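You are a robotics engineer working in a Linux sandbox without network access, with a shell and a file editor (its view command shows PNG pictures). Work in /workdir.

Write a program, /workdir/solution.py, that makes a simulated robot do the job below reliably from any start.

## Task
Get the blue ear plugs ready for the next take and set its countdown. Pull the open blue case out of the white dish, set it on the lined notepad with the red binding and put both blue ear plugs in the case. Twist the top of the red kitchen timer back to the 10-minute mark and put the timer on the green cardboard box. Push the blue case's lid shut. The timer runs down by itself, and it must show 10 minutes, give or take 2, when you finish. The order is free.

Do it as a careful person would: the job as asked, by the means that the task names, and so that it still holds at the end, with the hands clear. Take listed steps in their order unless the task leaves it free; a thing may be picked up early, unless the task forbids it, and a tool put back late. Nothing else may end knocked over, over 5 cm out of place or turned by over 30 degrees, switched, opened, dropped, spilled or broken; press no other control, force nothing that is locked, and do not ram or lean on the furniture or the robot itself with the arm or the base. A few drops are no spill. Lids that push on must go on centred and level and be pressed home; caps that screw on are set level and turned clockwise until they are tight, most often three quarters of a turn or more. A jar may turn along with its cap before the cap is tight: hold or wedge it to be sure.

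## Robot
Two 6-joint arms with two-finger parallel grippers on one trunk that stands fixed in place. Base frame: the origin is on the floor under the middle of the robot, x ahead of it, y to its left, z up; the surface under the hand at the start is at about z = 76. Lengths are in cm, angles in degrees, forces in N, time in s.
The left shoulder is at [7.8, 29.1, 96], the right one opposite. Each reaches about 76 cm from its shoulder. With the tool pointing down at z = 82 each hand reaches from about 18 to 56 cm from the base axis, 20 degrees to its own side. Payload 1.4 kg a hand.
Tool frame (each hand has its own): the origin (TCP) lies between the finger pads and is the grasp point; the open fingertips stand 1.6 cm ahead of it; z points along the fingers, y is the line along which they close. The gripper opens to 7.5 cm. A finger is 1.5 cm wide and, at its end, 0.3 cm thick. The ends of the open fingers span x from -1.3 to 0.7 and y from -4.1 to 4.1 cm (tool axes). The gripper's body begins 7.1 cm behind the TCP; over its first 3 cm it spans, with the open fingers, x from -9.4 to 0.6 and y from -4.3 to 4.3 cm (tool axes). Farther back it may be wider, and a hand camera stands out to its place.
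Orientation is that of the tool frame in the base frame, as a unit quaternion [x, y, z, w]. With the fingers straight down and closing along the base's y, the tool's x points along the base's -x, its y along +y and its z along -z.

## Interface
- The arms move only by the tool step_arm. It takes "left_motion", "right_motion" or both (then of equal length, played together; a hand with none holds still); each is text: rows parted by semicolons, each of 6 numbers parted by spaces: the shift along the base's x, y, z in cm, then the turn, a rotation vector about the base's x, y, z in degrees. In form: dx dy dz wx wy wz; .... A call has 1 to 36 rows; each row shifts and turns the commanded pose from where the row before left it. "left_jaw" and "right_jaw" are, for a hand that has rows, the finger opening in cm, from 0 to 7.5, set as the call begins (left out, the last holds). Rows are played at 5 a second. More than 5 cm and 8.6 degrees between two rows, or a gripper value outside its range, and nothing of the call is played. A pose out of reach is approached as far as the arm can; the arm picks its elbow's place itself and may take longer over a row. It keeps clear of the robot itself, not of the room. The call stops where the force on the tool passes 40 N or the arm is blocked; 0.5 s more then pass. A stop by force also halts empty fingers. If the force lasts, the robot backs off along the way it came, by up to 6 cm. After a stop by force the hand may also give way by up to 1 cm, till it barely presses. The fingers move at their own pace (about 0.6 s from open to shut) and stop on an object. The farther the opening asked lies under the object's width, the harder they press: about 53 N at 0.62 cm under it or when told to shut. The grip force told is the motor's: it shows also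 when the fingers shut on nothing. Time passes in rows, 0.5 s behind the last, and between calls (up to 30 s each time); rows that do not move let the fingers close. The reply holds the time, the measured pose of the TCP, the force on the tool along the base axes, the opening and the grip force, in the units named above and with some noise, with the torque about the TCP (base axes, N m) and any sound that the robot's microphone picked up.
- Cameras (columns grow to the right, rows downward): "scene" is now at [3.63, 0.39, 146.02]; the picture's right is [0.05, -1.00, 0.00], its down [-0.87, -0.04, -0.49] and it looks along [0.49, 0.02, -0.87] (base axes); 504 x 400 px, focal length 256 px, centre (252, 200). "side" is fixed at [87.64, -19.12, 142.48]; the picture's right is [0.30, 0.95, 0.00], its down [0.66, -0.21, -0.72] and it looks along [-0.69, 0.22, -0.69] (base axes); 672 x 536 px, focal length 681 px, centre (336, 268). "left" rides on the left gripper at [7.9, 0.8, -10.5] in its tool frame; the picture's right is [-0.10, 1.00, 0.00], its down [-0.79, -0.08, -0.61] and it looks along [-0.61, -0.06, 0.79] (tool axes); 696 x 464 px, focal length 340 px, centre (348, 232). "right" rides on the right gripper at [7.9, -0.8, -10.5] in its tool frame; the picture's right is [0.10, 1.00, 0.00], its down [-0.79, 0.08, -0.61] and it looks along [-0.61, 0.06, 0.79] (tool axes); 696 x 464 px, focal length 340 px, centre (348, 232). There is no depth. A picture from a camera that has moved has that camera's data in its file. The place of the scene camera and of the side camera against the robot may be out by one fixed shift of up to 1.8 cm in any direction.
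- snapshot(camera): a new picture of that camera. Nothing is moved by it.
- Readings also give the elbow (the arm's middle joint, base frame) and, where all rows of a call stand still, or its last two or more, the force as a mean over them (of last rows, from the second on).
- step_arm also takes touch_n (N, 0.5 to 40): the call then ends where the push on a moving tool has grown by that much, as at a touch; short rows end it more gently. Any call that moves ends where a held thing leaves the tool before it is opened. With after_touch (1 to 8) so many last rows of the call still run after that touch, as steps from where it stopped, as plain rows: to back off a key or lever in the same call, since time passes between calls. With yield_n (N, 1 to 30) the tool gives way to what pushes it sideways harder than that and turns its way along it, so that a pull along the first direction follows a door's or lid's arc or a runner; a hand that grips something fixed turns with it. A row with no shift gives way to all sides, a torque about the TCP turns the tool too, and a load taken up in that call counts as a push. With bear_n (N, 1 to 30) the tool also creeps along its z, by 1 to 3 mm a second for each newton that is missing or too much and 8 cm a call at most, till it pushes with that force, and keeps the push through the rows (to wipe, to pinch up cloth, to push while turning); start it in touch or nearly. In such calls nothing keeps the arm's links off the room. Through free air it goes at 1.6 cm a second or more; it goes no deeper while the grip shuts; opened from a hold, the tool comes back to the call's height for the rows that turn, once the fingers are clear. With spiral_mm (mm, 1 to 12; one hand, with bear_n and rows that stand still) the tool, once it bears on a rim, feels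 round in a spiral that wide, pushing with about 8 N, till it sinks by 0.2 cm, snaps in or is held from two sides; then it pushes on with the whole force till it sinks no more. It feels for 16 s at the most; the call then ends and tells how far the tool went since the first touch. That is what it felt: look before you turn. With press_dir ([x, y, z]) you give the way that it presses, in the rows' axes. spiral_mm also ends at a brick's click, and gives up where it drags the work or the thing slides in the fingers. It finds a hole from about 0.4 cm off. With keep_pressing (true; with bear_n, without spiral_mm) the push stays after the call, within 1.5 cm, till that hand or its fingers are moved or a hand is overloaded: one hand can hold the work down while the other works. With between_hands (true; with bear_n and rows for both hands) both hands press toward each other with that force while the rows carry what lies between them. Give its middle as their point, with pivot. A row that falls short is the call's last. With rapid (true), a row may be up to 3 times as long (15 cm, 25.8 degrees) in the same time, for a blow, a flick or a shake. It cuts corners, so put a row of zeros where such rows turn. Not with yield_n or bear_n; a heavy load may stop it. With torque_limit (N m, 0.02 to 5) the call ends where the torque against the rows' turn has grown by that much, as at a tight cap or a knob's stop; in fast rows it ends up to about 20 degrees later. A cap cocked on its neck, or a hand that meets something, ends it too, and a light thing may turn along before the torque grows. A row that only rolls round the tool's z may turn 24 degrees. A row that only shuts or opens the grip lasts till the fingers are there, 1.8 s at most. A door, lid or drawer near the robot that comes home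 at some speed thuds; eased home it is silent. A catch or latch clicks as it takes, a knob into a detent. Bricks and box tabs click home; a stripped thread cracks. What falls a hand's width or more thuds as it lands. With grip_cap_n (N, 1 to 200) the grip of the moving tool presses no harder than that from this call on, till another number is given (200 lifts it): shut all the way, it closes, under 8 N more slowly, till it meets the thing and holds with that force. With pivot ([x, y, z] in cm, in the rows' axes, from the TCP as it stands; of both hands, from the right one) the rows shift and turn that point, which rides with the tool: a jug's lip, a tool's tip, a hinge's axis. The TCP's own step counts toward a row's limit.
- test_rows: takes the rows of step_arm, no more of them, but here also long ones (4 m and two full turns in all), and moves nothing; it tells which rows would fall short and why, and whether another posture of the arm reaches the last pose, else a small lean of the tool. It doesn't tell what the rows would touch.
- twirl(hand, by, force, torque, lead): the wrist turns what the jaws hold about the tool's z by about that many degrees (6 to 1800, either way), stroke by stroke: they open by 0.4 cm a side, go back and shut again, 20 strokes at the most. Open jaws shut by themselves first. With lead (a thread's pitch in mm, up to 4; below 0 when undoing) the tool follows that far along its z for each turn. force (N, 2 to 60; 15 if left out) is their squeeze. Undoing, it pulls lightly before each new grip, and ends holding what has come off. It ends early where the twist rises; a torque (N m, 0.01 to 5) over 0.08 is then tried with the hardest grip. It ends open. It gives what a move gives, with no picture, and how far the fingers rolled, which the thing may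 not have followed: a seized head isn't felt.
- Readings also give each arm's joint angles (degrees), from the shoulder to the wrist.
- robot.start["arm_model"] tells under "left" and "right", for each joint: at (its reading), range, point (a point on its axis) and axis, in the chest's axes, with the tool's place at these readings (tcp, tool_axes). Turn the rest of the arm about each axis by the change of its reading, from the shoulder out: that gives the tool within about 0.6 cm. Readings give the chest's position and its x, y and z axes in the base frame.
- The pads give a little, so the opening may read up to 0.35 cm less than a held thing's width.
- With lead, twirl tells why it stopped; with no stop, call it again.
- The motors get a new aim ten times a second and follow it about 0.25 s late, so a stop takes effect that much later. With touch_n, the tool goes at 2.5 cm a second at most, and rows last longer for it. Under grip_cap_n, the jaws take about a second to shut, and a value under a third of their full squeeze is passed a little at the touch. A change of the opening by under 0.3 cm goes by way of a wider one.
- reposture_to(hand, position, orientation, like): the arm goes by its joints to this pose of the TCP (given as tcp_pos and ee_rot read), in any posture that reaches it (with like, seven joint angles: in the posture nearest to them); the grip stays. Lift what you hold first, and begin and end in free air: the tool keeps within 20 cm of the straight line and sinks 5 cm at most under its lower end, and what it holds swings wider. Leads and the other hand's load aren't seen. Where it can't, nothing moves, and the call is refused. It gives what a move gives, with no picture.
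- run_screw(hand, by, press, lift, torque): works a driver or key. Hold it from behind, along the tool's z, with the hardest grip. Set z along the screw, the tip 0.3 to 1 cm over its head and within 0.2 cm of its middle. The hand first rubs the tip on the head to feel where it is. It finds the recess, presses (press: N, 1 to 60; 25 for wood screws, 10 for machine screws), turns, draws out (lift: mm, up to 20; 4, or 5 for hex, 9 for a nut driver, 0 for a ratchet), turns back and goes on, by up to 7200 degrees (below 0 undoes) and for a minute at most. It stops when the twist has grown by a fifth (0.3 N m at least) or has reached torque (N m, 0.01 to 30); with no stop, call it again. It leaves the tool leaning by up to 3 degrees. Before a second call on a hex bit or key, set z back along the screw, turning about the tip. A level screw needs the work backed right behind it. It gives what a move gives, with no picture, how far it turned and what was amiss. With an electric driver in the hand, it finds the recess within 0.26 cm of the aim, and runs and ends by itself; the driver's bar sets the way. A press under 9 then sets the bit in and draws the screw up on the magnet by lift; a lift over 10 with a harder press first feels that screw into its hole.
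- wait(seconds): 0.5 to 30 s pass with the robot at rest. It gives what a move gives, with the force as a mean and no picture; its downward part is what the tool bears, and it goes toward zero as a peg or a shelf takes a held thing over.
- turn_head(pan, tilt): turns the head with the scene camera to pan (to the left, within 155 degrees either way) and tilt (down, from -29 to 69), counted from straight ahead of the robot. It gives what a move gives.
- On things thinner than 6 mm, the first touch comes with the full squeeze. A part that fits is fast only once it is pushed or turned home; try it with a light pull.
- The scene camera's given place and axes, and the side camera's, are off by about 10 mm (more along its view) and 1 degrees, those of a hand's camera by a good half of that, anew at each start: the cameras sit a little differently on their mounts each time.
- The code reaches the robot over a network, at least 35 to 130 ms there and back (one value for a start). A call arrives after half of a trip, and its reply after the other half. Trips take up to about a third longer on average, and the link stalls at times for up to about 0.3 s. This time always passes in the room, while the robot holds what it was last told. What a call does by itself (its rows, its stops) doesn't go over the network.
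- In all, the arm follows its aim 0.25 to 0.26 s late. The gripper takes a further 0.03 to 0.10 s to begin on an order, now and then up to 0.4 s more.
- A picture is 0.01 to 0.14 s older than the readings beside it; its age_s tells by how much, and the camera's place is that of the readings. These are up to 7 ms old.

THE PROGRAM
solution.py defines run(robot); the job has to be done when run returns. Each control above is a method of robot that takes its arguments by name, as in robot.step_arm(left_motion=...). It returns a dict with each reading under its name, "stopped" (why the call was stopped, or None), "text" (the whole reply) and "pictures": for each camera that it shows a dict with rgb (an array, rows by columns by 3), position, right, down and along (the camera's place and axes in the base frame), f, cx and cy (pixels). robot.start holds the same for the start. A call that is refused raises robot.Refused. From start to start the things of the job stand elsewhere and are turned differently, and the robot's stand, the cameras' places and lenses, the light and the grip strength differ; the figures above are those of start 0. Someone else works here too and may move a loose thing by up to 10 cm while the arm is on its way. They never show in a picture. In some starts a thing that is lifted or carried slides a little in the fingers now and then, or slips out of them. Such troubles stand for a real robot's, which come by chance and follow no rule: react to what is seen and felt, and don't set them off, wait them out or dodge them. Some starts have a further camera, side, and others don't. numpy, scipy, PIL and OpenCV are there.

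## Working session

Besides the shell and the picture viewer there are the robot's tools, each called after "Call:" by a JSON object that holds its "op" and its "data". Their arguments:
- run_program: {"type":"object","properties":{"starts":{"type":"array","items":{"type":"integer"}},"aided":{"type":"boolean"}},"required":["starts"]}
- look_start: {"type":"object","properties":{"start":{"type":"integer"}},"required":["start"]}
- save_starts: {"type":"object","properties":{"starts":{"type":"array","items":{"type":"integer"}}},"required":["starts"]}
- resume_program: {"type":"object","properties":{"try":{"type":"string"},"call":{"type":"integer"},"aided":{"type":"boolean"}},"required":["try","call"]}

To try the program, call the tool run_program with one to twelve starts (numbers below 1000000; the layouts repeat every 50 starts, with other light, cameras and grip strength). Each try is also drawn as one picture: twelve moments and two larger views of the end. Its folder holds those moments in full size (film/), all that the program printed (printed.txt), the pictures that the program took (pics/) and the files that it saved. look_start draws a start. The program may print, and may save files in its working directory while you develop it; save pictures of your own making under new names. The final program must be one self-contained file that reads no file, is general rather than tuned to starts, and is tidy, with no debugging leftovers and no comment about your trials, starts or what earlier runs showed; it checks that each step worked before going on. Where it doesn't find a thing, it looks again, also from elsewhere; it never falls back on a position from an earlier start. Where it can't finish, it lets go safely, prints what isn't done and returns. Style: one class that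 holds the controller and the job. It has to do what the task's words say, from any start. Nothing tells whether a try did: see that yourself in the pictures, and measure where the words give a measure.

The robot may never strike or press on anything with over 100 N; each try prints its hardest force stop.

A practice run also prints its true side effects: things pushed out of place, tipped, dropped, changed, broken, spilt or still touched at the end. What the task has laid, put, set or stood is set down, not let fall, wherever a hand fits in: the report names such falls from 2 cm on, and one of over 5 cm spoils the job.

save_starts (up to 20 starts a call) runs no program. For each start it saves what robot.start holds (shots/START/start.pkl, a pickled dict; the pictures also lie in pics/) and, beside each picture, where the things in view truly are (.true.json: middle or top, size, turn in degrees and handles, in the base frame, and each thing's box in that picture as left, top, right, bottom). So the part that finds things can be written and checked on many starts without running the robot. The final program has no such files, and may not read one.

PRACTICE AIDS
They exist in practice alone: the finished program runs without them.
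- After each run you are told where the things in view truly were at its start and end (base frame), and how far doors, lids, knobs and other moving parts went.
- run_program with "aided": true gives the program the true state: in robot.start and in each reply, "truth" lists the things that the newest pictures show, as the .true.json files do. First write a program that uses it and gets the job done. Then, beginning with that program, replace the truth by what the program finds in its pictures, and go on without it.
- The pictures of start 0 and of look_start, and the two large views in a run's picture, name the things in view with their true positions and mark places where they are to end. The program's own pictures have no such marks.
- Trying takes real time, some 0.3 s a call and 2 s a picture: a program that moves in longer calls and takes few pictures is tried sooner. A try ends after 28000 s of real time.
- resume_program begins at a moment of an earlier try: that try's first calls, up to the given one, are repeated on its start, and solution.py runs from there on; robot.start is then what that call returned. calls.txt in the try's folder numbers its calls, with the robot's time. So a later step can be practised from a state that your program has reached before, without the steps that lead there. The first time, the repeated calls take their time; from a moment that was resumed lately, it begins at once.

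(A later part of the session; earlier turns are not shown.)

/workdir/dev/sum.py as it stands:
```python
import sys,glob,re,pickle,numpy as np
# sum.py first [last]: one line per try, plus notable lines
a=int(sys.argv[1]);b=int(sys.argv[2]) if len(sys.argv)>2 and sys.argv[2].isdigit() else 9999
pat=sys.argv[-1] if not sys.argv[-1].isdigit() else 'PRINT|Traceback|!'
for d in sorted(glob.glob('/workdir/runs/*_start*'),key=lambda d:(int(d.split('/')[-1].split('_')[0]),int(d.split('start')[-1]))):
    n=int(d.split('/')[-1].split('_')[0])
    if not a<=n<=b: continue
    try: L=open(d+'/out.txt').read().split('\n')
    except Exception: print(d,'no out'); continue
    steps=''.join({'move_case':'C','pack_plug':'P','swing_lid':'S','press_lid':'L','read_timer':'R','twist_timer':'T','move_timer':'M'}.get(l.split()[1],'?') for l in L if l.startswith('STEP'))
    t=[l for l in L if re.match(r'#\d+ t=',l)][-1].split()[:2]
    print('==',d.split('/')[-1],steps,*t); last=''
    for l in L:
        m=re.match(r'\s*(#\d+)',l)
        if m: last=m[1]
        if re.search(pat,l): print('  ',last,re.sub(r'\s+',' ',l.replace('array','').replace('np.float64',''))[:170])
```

Call:
{"op": "run_program", "data": {"starts": [0,4,7,16,26,39], "aided": true}}

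```text
start 0: the program ran to its end; ended at 177 s after 156 calls; force stops 0; side effects: none; picture: runs/016_start0/film.png
truly, at the start (base frame, cm): ear plug case middle [55.0, 9.0, 77.6], turned -90.0 degrees; test log pad middle [39.7, 21.2, 76.3], turned 83.0 degrees; two-flange ear plug middle [29.5, 0.4, 76.6], turned 156.0 degrees; two-flange ear plug middle [23.7, -9.5, 76.6], turned 108.0 degrees; dial middle [41.0, -15.0, 80.8], turned to 104.2 degrees (shut 0.0, open 355.0); kitchen timer middle [41.0, -15.0, 77.7], turned -90.0 degrees; large ear plug box middle [44.6, -25.0, 77.3], turned -10.0 degrees; ear plug case lid middle [51.7, 9.0, 80.1], turned to 120.0 degrees (shut 0.0, open 170.0); drying dish middle [55.0, 9.0, 77.2], turned -90.0 degrees; table tripod middle [55.1, -42.8, 94.2], turned -90.0 degrees; pocket camera middle [55.0, -45.1, 109.4], turned -112.0 degrees; camera swivel arm middle [55.6, -43.5, 114.3], turned to -0.0 degrees (shut -90.0, open 90.0); camera head middle [55.3, -44.6, 114.6], turned to -0.0 degrees (shut -45.0, open 45.0); mobile phone middle [50.3, -50.5, 108.4], turned -112.0 degrees
truly, at the end (base frame, cm): ear plug case middle [40.3, 20.9, 77.5], turned -108.0 degrees; test log pad middle [39.7, 21.2, 76.3], turned 83.0 degrees; two-flange ear plug middle [40.2, 20.3, 77.4], turned 161.0 degrees; two-flange ear plug middle [40.5, 21.6, 77.4], turned 156.0 degrees; dial middle [44.4, -25.1, 83.4], turned to 60.7 degrees (shut 0.0, open 355.0); kitchen timer middle [44.4, -25.1, 80.3], turned -80.0 degrees; large ear plug box middle [44.6, -25.0, 77.3], turned -10.0 degrees; ear plug case lid middle [40.3, 20.9, 78.7], turned to -0.0 degrees (shut 0.0, open 170.0); mobile phone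 middle [50.3, -50.5, 108.4], turned -112.0 degrees; table tripod middle [55.1, -42.8, 94.2], turned -90.0 degrees; pocket camera middle [55.0, -45.1, 109.4], turned -112.0 degrees; camera head middle [55.3, -44.6, 114.6], turned to -0.0 degrees (shut -45.0, open 45.0); camera swivel arm middle [55.6, -43.5, 114.3], turned to -0.0 degrees (shut -90.0, open 90.0); demonstration ear block middle [51.5, 63.4, 78.1], turned -90.0 degrees; camera cable middle [66.4, -38.1, 89.2]
truly, parts that move: dial turns from 0 (shut) to 355 (open) degrees: 104.2 at the start, 60.7 to 104.2 on the way, 60.7 at the end; ear plug case lid turns from 0 (shut) to 170 (open) degrees: 120 at the start, -0 to 120.3 on the way, -0 at the end; camera swivel arm turns from -90 (shut) to 90 (open) degrees: -0 at the start, -0 to -0 on the way, -0 at the end; camera head turns from -45 (shut) to 45 (open) degrees: -0 at the start, -0 to -0 on the way, -0 at the end; ear plug case lid turns from 0 (shut) to 170 (open) degrees: 120 at the start, 120 to 120 on the way, 120 at the end; ear plug case lid turns from 0 (shut) to 170 (open) degrees: 26 at the start, 26 to 26 on the way, 26 at the end; ear plug case lid turns from 0 (shut) to 170 (open) degrees: 120 at the start, 120 to 120 on the way, 120 at the end; ear plug case lid turns from 0 (shut) to 170 (open) degrees: 120 at the start, 120 to 120 on the way, 120 at the end
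Done; the timer shows 10.2 minutes.

start 4: the program ran to its end; ended at 319 s after 211 calls; force stops 0; side effects: none; picture: runs/016_start4/film.png
truly, at the start (base frame, cm): ear plug case middle [60.0, 4.0, 77.6], turned -90.0 degrees; test log pad middle [44.8, -0.9, 76.3], turned 93.0 degrees; two-flange ear plug middle [41.1, 15.4, 76.5], turned 49.0 degrees; two-flange ear plug middle [32.1, -14.3, 76.6], turned 129.0 degrees; dial middle [46.0, -20.0, 80.8], turned to 104.2 degrees (shut 0.0, open 355.0); kitchen timer middle [46.0, -20.0, 77.7], turned -90.0 degrees; large ear plug box middle [69.9, -18.0, 77.3], turned -91.0 degrees; ear plug case lid middle [56.7, 4.0, 80.1], turned to 120.0 degrees (shut 0.0, open 170.0); drying dish middle [60.0, 4.0, 77.2], turned -90.0 degrees
truly, at the end (base frame, cm): ear plug case middle [42.6, -2.9, 77.5], turned -55.0 degrees; test log pad middle [45.0, -0.7, 76.3], turned 92.0 degrees; two-flange ear plug middle [42.4, -2.5, 77.4], turned 35.0 degrees; two-flange ear plug middle [43.0, -3.5, 77.4], turned -151.0 degrees; dial middle [46.0, -20.0, 80.8], turned to 59.7 degrees (shut 0.0, open 355.0); kitchen timer middle [46.0, -20.0, 77.7], turned -90.0 degrees; large ear plug box middle [69.9, -18.0, 77.3], turned -91.0 degrees; ear plug case lid middle [42.6, -2.8, 78.7], turned to -0.0 degrees (shut 0.0, open 170.0); drying dish middle [60.0, 4.0, 77.2], turned -90.0 degrees; right mouse button middle [74.8, -30.4, 78.5], slid to -0.0 (shut 0.0, open 0.1); mouse wheel middle [75.5, -31.6, 78.4], turned to -0.0 degrees (shut 0.0, open 360.0); left mouse button middle [76.6, -32.6, 78.5], slid to -0.0 (shut 0.0, open 0.1); computer mouse middle [77.4, -30.1, 77.7], turned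 -141.0 degrees; camera cable middle [71.4, -43.1, 89.2]; table tripod middle [60.1, -47.8, 94.2], turned -90.0 degrees; demonstration ear block middle [56.5, 58.4, 78.1], turned -90.0 degrees
truly, parts that move: dial turns from 0 (shut) to 355 (open) degrees: 104.2 at the start, 54.4 to 104.2 on the way, 59.7 at the end; ear plug case lid turns from 0 (shut) to 170 (open) degrees: 120 at the start, -0 to 121.2 on the way, -0 at the end; camera head turns from -45 (shut) to 45 (open) degrees: -0 at the start, -0 to -0 on the way, -0 at the end; camera swivel arm turns from -90 (shut) to 90 (open) degrees: -0 at the start, -0 to -0 on the way, -0 at the end; ear plug case lid turns from 0 (shut) to 170 (open) degrees: 120 at the start, 120 to 120 on the way, 120 at the end; right mouse button slides from 0 (shut) to 1 (open) mm: -0 at the start, -0 to -0 on the way, -0 at the end; mouse wheel turns from 0 (shut) to 360 (open) degrees: -0 at the start, -0 to -0 on the way, -0 at the end; ear plug case lid turns from 0 (shut) to 170 (open) degrees: 26 at the start, 26 to 26 on the way, 26 at the end
Setback: the timer is not to be seen where it was
Setback: the timer is not to be seen where it was
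Setback: the timer is not to be seen where it was
Setback: the timer is not to be seen where it was
Setback: the timer is not to be seen where it was
Setback: the timer is not to be seen where it was
Setback: the timer is not to be seen where it was
Not done: the timer is not on the box

start 7: the program ran to its end; ended at 333 s after 208 calls; force stops 0; side effects: none; picture: runs/016_start7/film.png
truly, at the start (base frame, cm): ear plug case middle [53.7, 17.0, 77.6], turned -45.0 degrees; test log pad middle [35.2, 12.6, 76.3], turned 114.0 degrees; two-flange ear plug middle [42.7, -3.3, 76.6], turned 158.0 degrees; two-flange ear plug middle [35.5, -13.1, 76.6], turned 2.0 degrees; dial middle [60.8, -9.9, 80.8], turned to 104.1 degrees (shut 0.0, open 355.0); kitchen timer middle [60.8, -9.9, 77.7], turned -45.0 degrees; large ear plug box middle [64.9, 1.7, 77.3], turned -147.0 degrees; ear plug case lid middle [51.4, 14.7, 80.1], turned to 120.0 degrees (shut 0.0, open 170.0); demonstration ear block middle [12.8, 53.0, 78.1], turned -45.0 degrees
truly, at the end (base frame, cm): ear plug case middle [36.2, 10.6, 77.5], turned -105.0 degrees; test log pad middle [35.2, 12.6, 76.3], turned 114.0 degrees; two-flange ear plug middle [42.0, -3.8, 76.5], turned 168.0 degrees; two-flange ear plug middle [36.1, 10.2, 77.4], turned -4.0 degrees; dial middle [61.7, -9.8, 80.8], turned to 56.6 degrees (shut 0.0, open 355.0); kitchen timer middle [61.7, -9.8, 77.7], turned -47.0 degrees; large ear plug box middle [64.9, 1.7, 77.3], turned -147.0 degrees; ear plug case lid middle [33.0, 11.4, 80.0], turned to 120.3 degrees (shut 0.0, open 170.0); demonstration ear block middle [12.8, 53.0, 78.1], turned -45.0 degrees
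truly, parts that move: dial turns from 0 (shut) to 355 (open) degrees: 104.1 at the start, 56.6 to 104.1 on the way, 56.6 at the end; ear plug case lid turns from 0 (shut) to 170 (open) degrees: 120 at the start, 120 to 120.3 on the way, 120.3 at the end; ear plug case lid turns from 0 (shut) to 170 (open) degrees: 120 at the start, 120 to 120 on the way, 120 at the end; ear plug case lid turns from 0 (shut) to 170 (open) degrees: 26 at the start, 26 to 26 on the way, 26 at the end; right mouse button slides from 0 (shut) to 1 (open) mm: -0 at the start, -0 to -0 on the way, -0 at the end; ear plug case lid turns from 0 (shut) to 170 (open) degrees: 120 at the start, 120 to 120 on the way, 120 at the end; mouse wheel turns from 0 (shut) to 360 (open) degrees: -0 at the start, -0 to -0 on the way, -0 at the end; left mouse button slides from 0 (shut) to 1 (open) mm: -0 at the start, -0 to -0 on the way, -0 at the end
Setback: the right hand cannot reach that far
Setback: the right hand cannot reach that far
Setback: the right hand cannot reach that far
Setback: the right hand cannot reach that far
Setback: the right hand cannot reach that far
Setback: the right hand cannot reach that far
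Setback: the right hand cannot reach that far
Setback: there is no way to grasp the timer
Setback: there is no way to grasp the timer
Setback: there is no way to grasp the timer
Setback: there is no way to grasp the timer
Setback: there is no way to grasp the timer
Setback: there is no way to grasp the timer
Setback: there is no way to grasp the timer
Not done: the plugs are not both in the case, which is left open; the timer is not on the box

start 16: the program ran to its end; ended at 279 s after 197 calls; force stops 0; side effects: none; picture: runs/016_start16/film.png
truly, at the start (base frame, cm): ear plug case middle [60.0, 9.0, 77.6], turned -90.0 degrees; test log pad middle [44.7, 16.5, 76.3], turned -89.0 degrees; two-flange ear plug middle [45.0, 2.8, 76.6], turned -130.0 degrees; two-flange ear plug middle [46.0, -7.3, 76.6], turned 31.0 degrees; dial middle [46.0, -15.0, 80.8], turned to 104.2 degrees (shut 0.0, open 355.0); kitchen timer middle [46.0, -15.0, 77.7], turned -90.0 degrees; large ear plug box middle [55.5, -17.7, 77.3], turned 9.0 degrees; ear plug case lid middle [56.7, 9.0, 80.1], turned to 120.0 degrees (shut 0.0, open 170.0); drying dish middle [60.0, 9.0, 77.2], turned -90.0 degrees; table tripod middle [60.1, -42.8, 94.2], turned -90.0 degrees; mobile phone middle [55.3, -50.5, 108.4], turned -112.0 degrees; camera swivel arm middle [60.6, -43.5, 114.3], turned to -0.0 degrees (shut -90.0, open 90.0)
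truly, at the end (base frame, cm): ear plug case middle [44.5, 16.6, 77.5], turned -114.0 degrees; test log pad middle [44.7, 16.5, 76.3], turned -89.0 degrees; two-flange ear plug middle [44.2, 15.8, 77.4], turned 162.0 degrees; two-flange ear plug middle [44.3, 17.0, 77.4], turned 142.0 degrees; dial middle [55.8, -17.9, 83.4], turned to 60.3 degrees (shut 0.0, open 355.0); kitchen timer middle [55.8, -17.9, 80.3], turned -79.0 degrees; large ear plug box middle [55.5, -17.7, 77.3], turned 9.0 degrees; ear plug case lid middle [44.5, 16.5, 78.7], turned to -0.0 degrees (shut 0.0, open 170.0); mobile phone middle [55.3, -50.5, 108.4], turned -112.0 degrees; table tripod middle [60.1, -42.8, 94.2], turned -90.0 degrees; pocket camera middle [60.0, -45.1, 109.4], turned -112.0 degrees; camera head middle [60.3, -44.6, 114.6], turned to -0.0 degrees (shut -45.0, open 45.0); camera swivel arm middle [60.6, -43.5, 114.3], turned to -0.0 degrees (shut -90.0, open 90.0); demonstration ear block middle [56.5, 63.4, 78.1], turned -90.0 degrees
truly, parts that move: dial turns from 0 (shut) to 355 (open) degrees: 104.2 at the start, 60.3 to 104.2 on the way, 60.3 at the end; ear plug case lid turns from 0 (shut) to 170 (open) degrees: 120 at the start, -0 to 120.2 on the way, -0 at the end; camera swivel arm turns from -90 (shut) to 90 (open) degrees: -0 at the start, -0 to -0 on the way, -0 at the end; camera head turns from -45 (shut) to 45 (open) degrees: -0 at the start, -0 to -0 on the way, -0 at the end; ear plug case lid turns from 0 (shut) to 170 (open) degrees: 120 at the start, 120 to 120 on the way, 120 at the end; ear plug case lid turns from 0 (shut) to 170 (open) degrees: 26 at the start, 26 to 26 on the way, 26 at the end; right mouse button slides from 0 (shut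) to 1 (open) mm: -0 at the start, -0 to -0 on the way, -0 at the end; ear plug case lid turns from 0 (shut) to 170 (open) degrees: 120 at the start, 120 to 120 on the way, 120 at the end
Setback: the left hand cannot reach that far
Setback: the timer is not to be seen where it was
Setback: the timer is no longer where it was
Done; the timer shows 10.2 minutes.

start 26: the program ran to its end; ended at 370 s after 192 calls; force stops 0; side effects: none; picture: runs/016_start26/film.png
truly, at the start (base frame, cm): ear plug case middle [50.0, 14.0, 77.6], turned -90.0 degrees; test log pad middle [24.3, 16.8, 76.3], turned -99.0 degrees; two-flange ear plug middle [22.4, 6.5, 76.6], turned 81.0 degrees; two-flange ear plug middle [25.5, -2.0, 76.6], turned -28.0 degrees; dial middle [36.0, -10.0, 80.8], turned to 104.2 degrees (shut 0.0, open 355.0); kitchen timer middle [36.0, -10.0, 77.7], turned -90.0 degrees; large ear plug box middle [57.1, -6.2, 77.3], turned -74.0 degrees; ear plug case lid middle [46.7, 14.0, 80.1], turned to 120.0 degrees (shut 0.0, open 170.0); drying dish middle [50.0, 14.0, 77.2], turned -90.0 degrees; table tripod middle [50.1, -37.8, 94.2], turned -90.0 degrees; pocket camera middle [50.0, -40.1, 109.4], turned -112.0 degrees; camera swivel arm middle [50.6, -38.5, 114.3], turned to -0.0 degrees (shut -90.0, open 90.0); camera head middle [50.3, -39.6, 114.6], turned to -0.0 degrees (shut -45.0, open 45.0); mobile phone middle [45.3, -45.5, 108.4], turned -112.0 degrees
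truly, at the end (base frame, cm): ear plug case middle [27.0, 16.9, 77.5], turned -123.0 degrees; test log pad middle [24.3, 16.8, 76.3], turned -99.0 degrees; two-flange ear plug middle [26.6, 16.0, 77.8], turned -26.0 degrees; two-flange ear plug middle [26.9, 16.9, 77.4], turned -26.0 degrees; dial middle [36.0, -10.0, 80.8], turned to 67.2 degrees (shut 0.0, open 355.0); kitchen timer middle [36.0, -10.0, 77.7], turned -90.0 degrees; large ear plug box middle [57.1, -6.2, 77.3], turned -74.0 degrees; ear plug case lid middle [24.3, 18.7, 80.0], turned to 120.2 degrees (shut 0.0, open 170.0); mobile phone middle [45.3, -45.5, 108.4], turned -112.0 degrees; table tripod middle [50.1, -37.8, 94.2], turned -90.0 degrees; pocket camera middle [50.0, -40.1, 109.4], turned -112.0 degrees; camera head middle [50.3, -39.6, 114.6], turned to -0.0 degrees (shut -45.0, open 45.0); camera swivel arm middle [50.6, -38.5, 114.3], turned to -0.0 degrees (shut -90.0, open 90.0); demonstration ear block middle [46.5, 68.4, 78.1], turned -90.0 degrees; camera cable middle [61.4, -33.1, 89.2]; laptop lid middle [70.4, -44.8, 96.6], turned to 113.5 degrees (shut 0.0, open 135.0)
truly, parts that move: dial turns from 0 (shut) to 355 (open) degrees: 104.2 at the start, 67.2 to 104.2 on the way, 67.2 at the end; ear plug case lid turns from 0 (shut) to 170 (open) degrees: 120 at the start, 120 to 120.2 on the way, 120.2 at the end; camera swivel arm turns from -90 (shut) to 90 (open) degrees: -0 at the start, -0 to -0 on the way, -0 at the end; camera head turns from -45 (shut) to 45 (open) degrees: -0 at the start, -0 to -0 on the way, -0 at the end; laptop lid turns from 0 (shut) to 135 (open) degrees: 113.5 at the start, 113.5 to 113.5 on the way, 113.5 at the end; ear plug case lid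 turns from 0 (shut) to 170 (open) degrees: 120 at the start, 120 to 120 on the way, 120 at the end; ear plug case lid turns from 0 (shut) to 170 (open) degrees: 26 at the start, 26 to 26 on the way, 26 at the end; right mouse button slides from 0 (shut) to 1 (open) mm: -0 at the start, -0 to -0 on the way, -0 at the end
Setback: the left hand was stopped: out of reach
Setback: the left hand was stopped: out of reach
Setback: the left hand was stopped: out of reach
Setback: the left hand was stopped: out of reach
Setback: the left hand was stopped: out of reach
Setback: the left hand was stopped: out of reach
Setback: the left hand was stopped: out of reach
Setback: something is in the way of the right hand
Setback: something is in the way of the right hand
Setback: something is in the way of the right hand
Setback: something is in the way of the right hand
Setback: something is in the way of the right hand
Setback: something is in the way of the right hand
Setback: something is in the way of the right hand
Setback: something is in the way of the right hand
Setback: something is in the way of the right hand
Setback: something is in the way of the right hand
Setback: something is in the way of the right hand
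Setback: something is in the way of the right hand
Setback: something is in the way of the right hand
Setback: something is in the way of the right hand
Not done: the lid is not shut; the timer is not set; the timer is not on the box

start 39: the program ran to its end; ended at 179 s after 113 calls; force stops 0; side effects: none; picture: runs/016_start39/film.png
truly, at the start (base frame, cm): ear plug case middle [55.0, 9.0, 77.6], turned -90.0 degrees; test log pad middle [38.3, 3.7, 76.3], turned -171.0 degrees; two-flange ear plug middle [25.6, 4.1, 76.6], turned -131.0 degrees; two-flange ear plug middle [20.1, 5.9, 76.6], turned -17.0 degrees; dial middle [41.0, -15.0, 80.8], turned to 104.0 degrees (shut 0.0, open 355.0); kitchen timer middle [41.0, -15.0, 77.7], turned -90.0 degrees; large ear plug box middle [57.1, -11.5, 77.3], turned 141.0 degrees; ear plug case lid middle [51.7, 9.0, 80.1], turned to 120.0 degrees (shut 0.0, open 170.0); demonstration ear block middle [51.5, 63.4, 78.1], turned -90.0 degrees; drying dish middle [55.0, 9.0, 77.2], turned -90.0 degrees
truly, at the end (base frame, cm): ear plug case middle [38.2, 3.9, 77.5], turned -125.0 degrees; test log pad middle [38.3, 3.7, 76.3], turned -171.0 degrees; two-flange ear plug middle [38.4, 4.1, 77.4], turned 141.0 degrees; two-flange ear plug middle [20.1, 5.9, 76.6], turned -17.0 degrees; dial middle [56.9, -11.5, 83.4], turned to 60.1 degrees (shut 0.0, open 355.0); kitchen timer middle [56.9, -11.5, 80.3], turned -80.0 degrees; large ear plug box middle [57.1, -11.5, 77.3], turned 141.0 degrees; ear plug case lid middle [35.5, 5.8, 80.0], turned to 120.1 degrees (shut 0.0, open 170.0); right mouse button middle [69.8, -25.4, 78.5], slid to -0.0 (shut 0.0, open 0.1); mouse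 wheel middle [70.5, -26.6, 78.4], turned to -0.0 degrees (shut 0.0, open 360.0); drying dish middle [55.0, 9.0, 77.2], turned -90.0 degrees; computer mouse middle [72.4, -25.1, 77.7], turned -141.0 degrees; left mouse button middle [71.6, -27.6, 78.5], slid to -0.0 (shut 0.0, open 0.1); laptop power plug middle [71.3, -31.8, 83.8], turned -154.0 degrees; camera cable middle [66.4, -38.1, 89.2]; usb plug middle [79.0, -27.6, 80.6], turned -154.0 degrees
truly, parts that move: dial turns from 0 (shut) to 355 (open) degrees: 104 at the start, 60.1 to 104 on the way, 60.1 at the end; ear plug case lid turns from 0 (shut) to 170 (open) degrees: 120 at the start, 120 to 120.1 on the way, 120.1 at the end; camera head turns from -45 (shut) to 45 (open) degrees: -0 at the start, -0 to -0 on the way, -0 at the end; camera swivel arm turns from -90 (shut) to 90 (open) degrees: -0 at the start, -0 to -0 on the way, -0 at the end; right mouse button slides from 0 (shut) to 1 (open) mm: -0 at the start, -0 to -0 on the way, -0 at the end; ear plug case lid turns from 0 (shut) to 170 (open) degrees: 120 at the start, 120 to 120 on the way, 120 at the end; ear plug case lid turns from 0 (shut) to 170 (open) degrees: 26 at the start, 26 to 26 on the way, 26 at the end; ear plug case lid turns from 0 (shut) to 170 (open) degrees: 120 at the start, 120 to 120 on the way, 120 at the end
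Setback: the left hand was stopped: stopped in row 8 (left hand): the arm was blocked (arm near the robot's body); the commanded pose is now the measured one
Setback: the left hand was stopped: out of reach
Setback: the left hand was stopped: out of reach
Setback: the left hand was stopped: out of reach
Setback: the left hand was stopped: out of reach
Setback: the left hand was stopped: out of reach
Not done: the plugs are not both in the case, which is left open
```

```bash
cd /workdir && python3 dev/sum.py 16 'PRINT|Traceback|!|RELEASE'
```

```text
== 016_start0 CPPSSLRTM #153 t=176.0
   #52  RELEASE side 0.5 est [0.12 0.54 1.73] true [-0.04 0.51 2.2 ] yaw -176 tilt 8
   #76  RELEASE side -0.5 est [ 0.08 -0.47 1.75] true [ 0.13 -0.48 1.9 ] yaw 179 tilt 9
   #156 PRINT Done; the timer shows 10.2 minutes.
== 016_start4 CPPSSLRTMMMMTMMMT #211 t=319.1
   #45  RELEASE side 0.5 est [-0.01 0.44 1.93] true [-0.05 0.42 1.9 ] yaw 0 tilt 20
   #71  RELEASE side -0.5 est [ 0.1 -0.56 1.92] true [0.01 0.5 0.7 ] yaw 1 tilt 19
   #134 PRINT Setback: the timer is not to be seen where it was
   #142 PRINT Setback: the timer is not to be seen where it was
   #150 PRINT Setback: the timer is not to be seen where it was
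   #159 PRINT Setback: the timer is not to be seen where it was
   #179 PRINT Setback: the timer is not to be seen where it was
   #187 PRINT Setback: the timer is not to be seen where it was
   #195 PRINT Setback: the timer is not to be seen where it was
   #211 PRINT Not done: the timer is not on the box
== 016_start7 CPPPPPPPRTMMMMMMM #201 t=314.1
   #47  RELEASE side 0.5 est [-0.1 0.24 1.72] true [-0.02 0.22 1.8 ] yaw -1 tilt 9
   #50 PRINT Setback: the right hand cannot reach that far
   #64 PRINT Setback: the right hand cannot reach that far
   #87 PRINT Setback: the right hand cannot reach that far
   #110 PRINT Setback: the right hand cannot reach that far
   #131 PRINT Setback: the right hand cannot reach that far
   #152 PRINT Setback: the right hand cannot reach that far
   #173 PRINT Setback: the right hand cannot reach that far
   #200 PRINT Setback: there is no way to grasp the timer
   #202 PRINT Setback: there is no way to grasp the timer
   #203 PRINT Setback: there is no way to grasp the timer
   #204 PRINT Setback: there is no way to grasp the timer
   #205 PRINT Setback: there is no way to grasp the timer
   #206 PRINT Setback: there is no way to grasp the timer
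   #207 PRINT Setback: there is no way to grasp the timer
   #208 PRINT Not done: the plugs are not both in the case, which is left open; the timer is not on the box
== 016_start16 CCPPSSLRRRTTM #194 t=278.2
   #9 PRINT Setback: the left hand cannot reach that far
   #50  RELEASE side 0.5 est [0.02 0.49 1.84] true [-0.27 0.54 2.1 ] yaw 176 tilt 10
   #75  RELEASE side -0.5 est [ 0.05 -0.44 1.77] true [-0.21 0.35 0.7 ] yaw 165 tilt 19
   #114 PRINT Setback: the timer is not to be seen where it was
   #119  #119 look right !tim(45) tim(4) dis(2) plugs [] 0.3s
   #119 PRINT Setback: the timer is no longer where it was
   #128  #128 look right !tim(41) tim(1) plugs [] 0.2s
   #133  #133 look right not(4) !box(45) box(1) !tim(94) tim(1) plugs [] 0.4s
   #143  #143 look right !tim(28) tim(0) dis(1) plugs [] 0.2s
   #148  #148 look right box(8) !tim(35) tim(2) dis(15) plugs [] 0.4s
   #197 PRINT Done; the timer shows 10.2 minutes.
== 016_start26 CPPSSSSSSSRRRRRRRMMMMMMM #191 t=369.6
   #44  RELEASE side 0.5 est [0.05 0.51 1.83] true [0.05 0.5 2. ] yaw 0 tilt 7
   #73  RELEASE side -0.5 est [ 0.05 -0.39 1.65] true [-0.17 -0.1 0.7 ] yaw 7 tilt 53
   #81 PRINT Setback: the left hand was stopped: out of reach
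   #85 PRINT Setback: the left hand was stopped: out of reach
   #89 PRINT Setback: the left hand was stopped: out of reach
   #93 PRINT Setback: the left hand was stopped: out of reach
   #97 PRINT Setback: the left hand was stopped: out of reach
   #101 PRINT Setback: the left hand was stopped: out of reach
   #105 PRINT Setback: the left hand was stopped: out of reach
   #111 PRINT Setback: something is in the way of the right hand
   #116 PRINT Setback: something is in the way of the right hand
   #121 PRINT Setback: something is in the way of the right hand
   #126 PRINT Setback: something is in the way of the right hand
   #131 PRINT Setback: something is in the way of the right hand
   #136 PRINT Setback: something is in the way of the right hand
   #141 PRINT Setback: something is in the way of the right hand
   #148 PRINT Setback: something is in the way of the right hand
   #155 PRINT Setback: something is in the way of the right hand
   #162 PRINT Setback: something is in the way of the right hand
   #169 PRINT Setback: something is in the way of the right hand
   #176 PRINT Setback: something is in the way of the right hand
   #183 PRINT Setback: something is in the way of the right hand
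   #190 PRINT Setback: something is in the way of the right hand
   #192 PRINT Not done: the lid is not shut; the timer is not set; the timer is not on the box
== 016_start39 CPPPPPPPRTM #112 t=179.1
   #42  RELEASE side 0.5 est [0.06 0.47 1.76] true [-0.1 0.57 1.9 ] yaw 180 tilt 8
   #49 PRINT Setback: the left hand was stopped: stopped in row 8 (left hand): the arm was blocked (arm near the robot's body); the commanded pose is now the measured one
   #55 PRINT Setback: the left hand was stopped: out of reach
   #58 PRINT Setback: the left hand was stopped: out of reach
   #64 PRINT Setback: the left hand was stopped: out of reach
   #67 PRINT Setback: the left hand was stopped: out of reach
   #73 PRINT Setback: the left hand was stopped: out of reach
   #113 PRINT Not done: the plugs are not both in the case, which is left open
```

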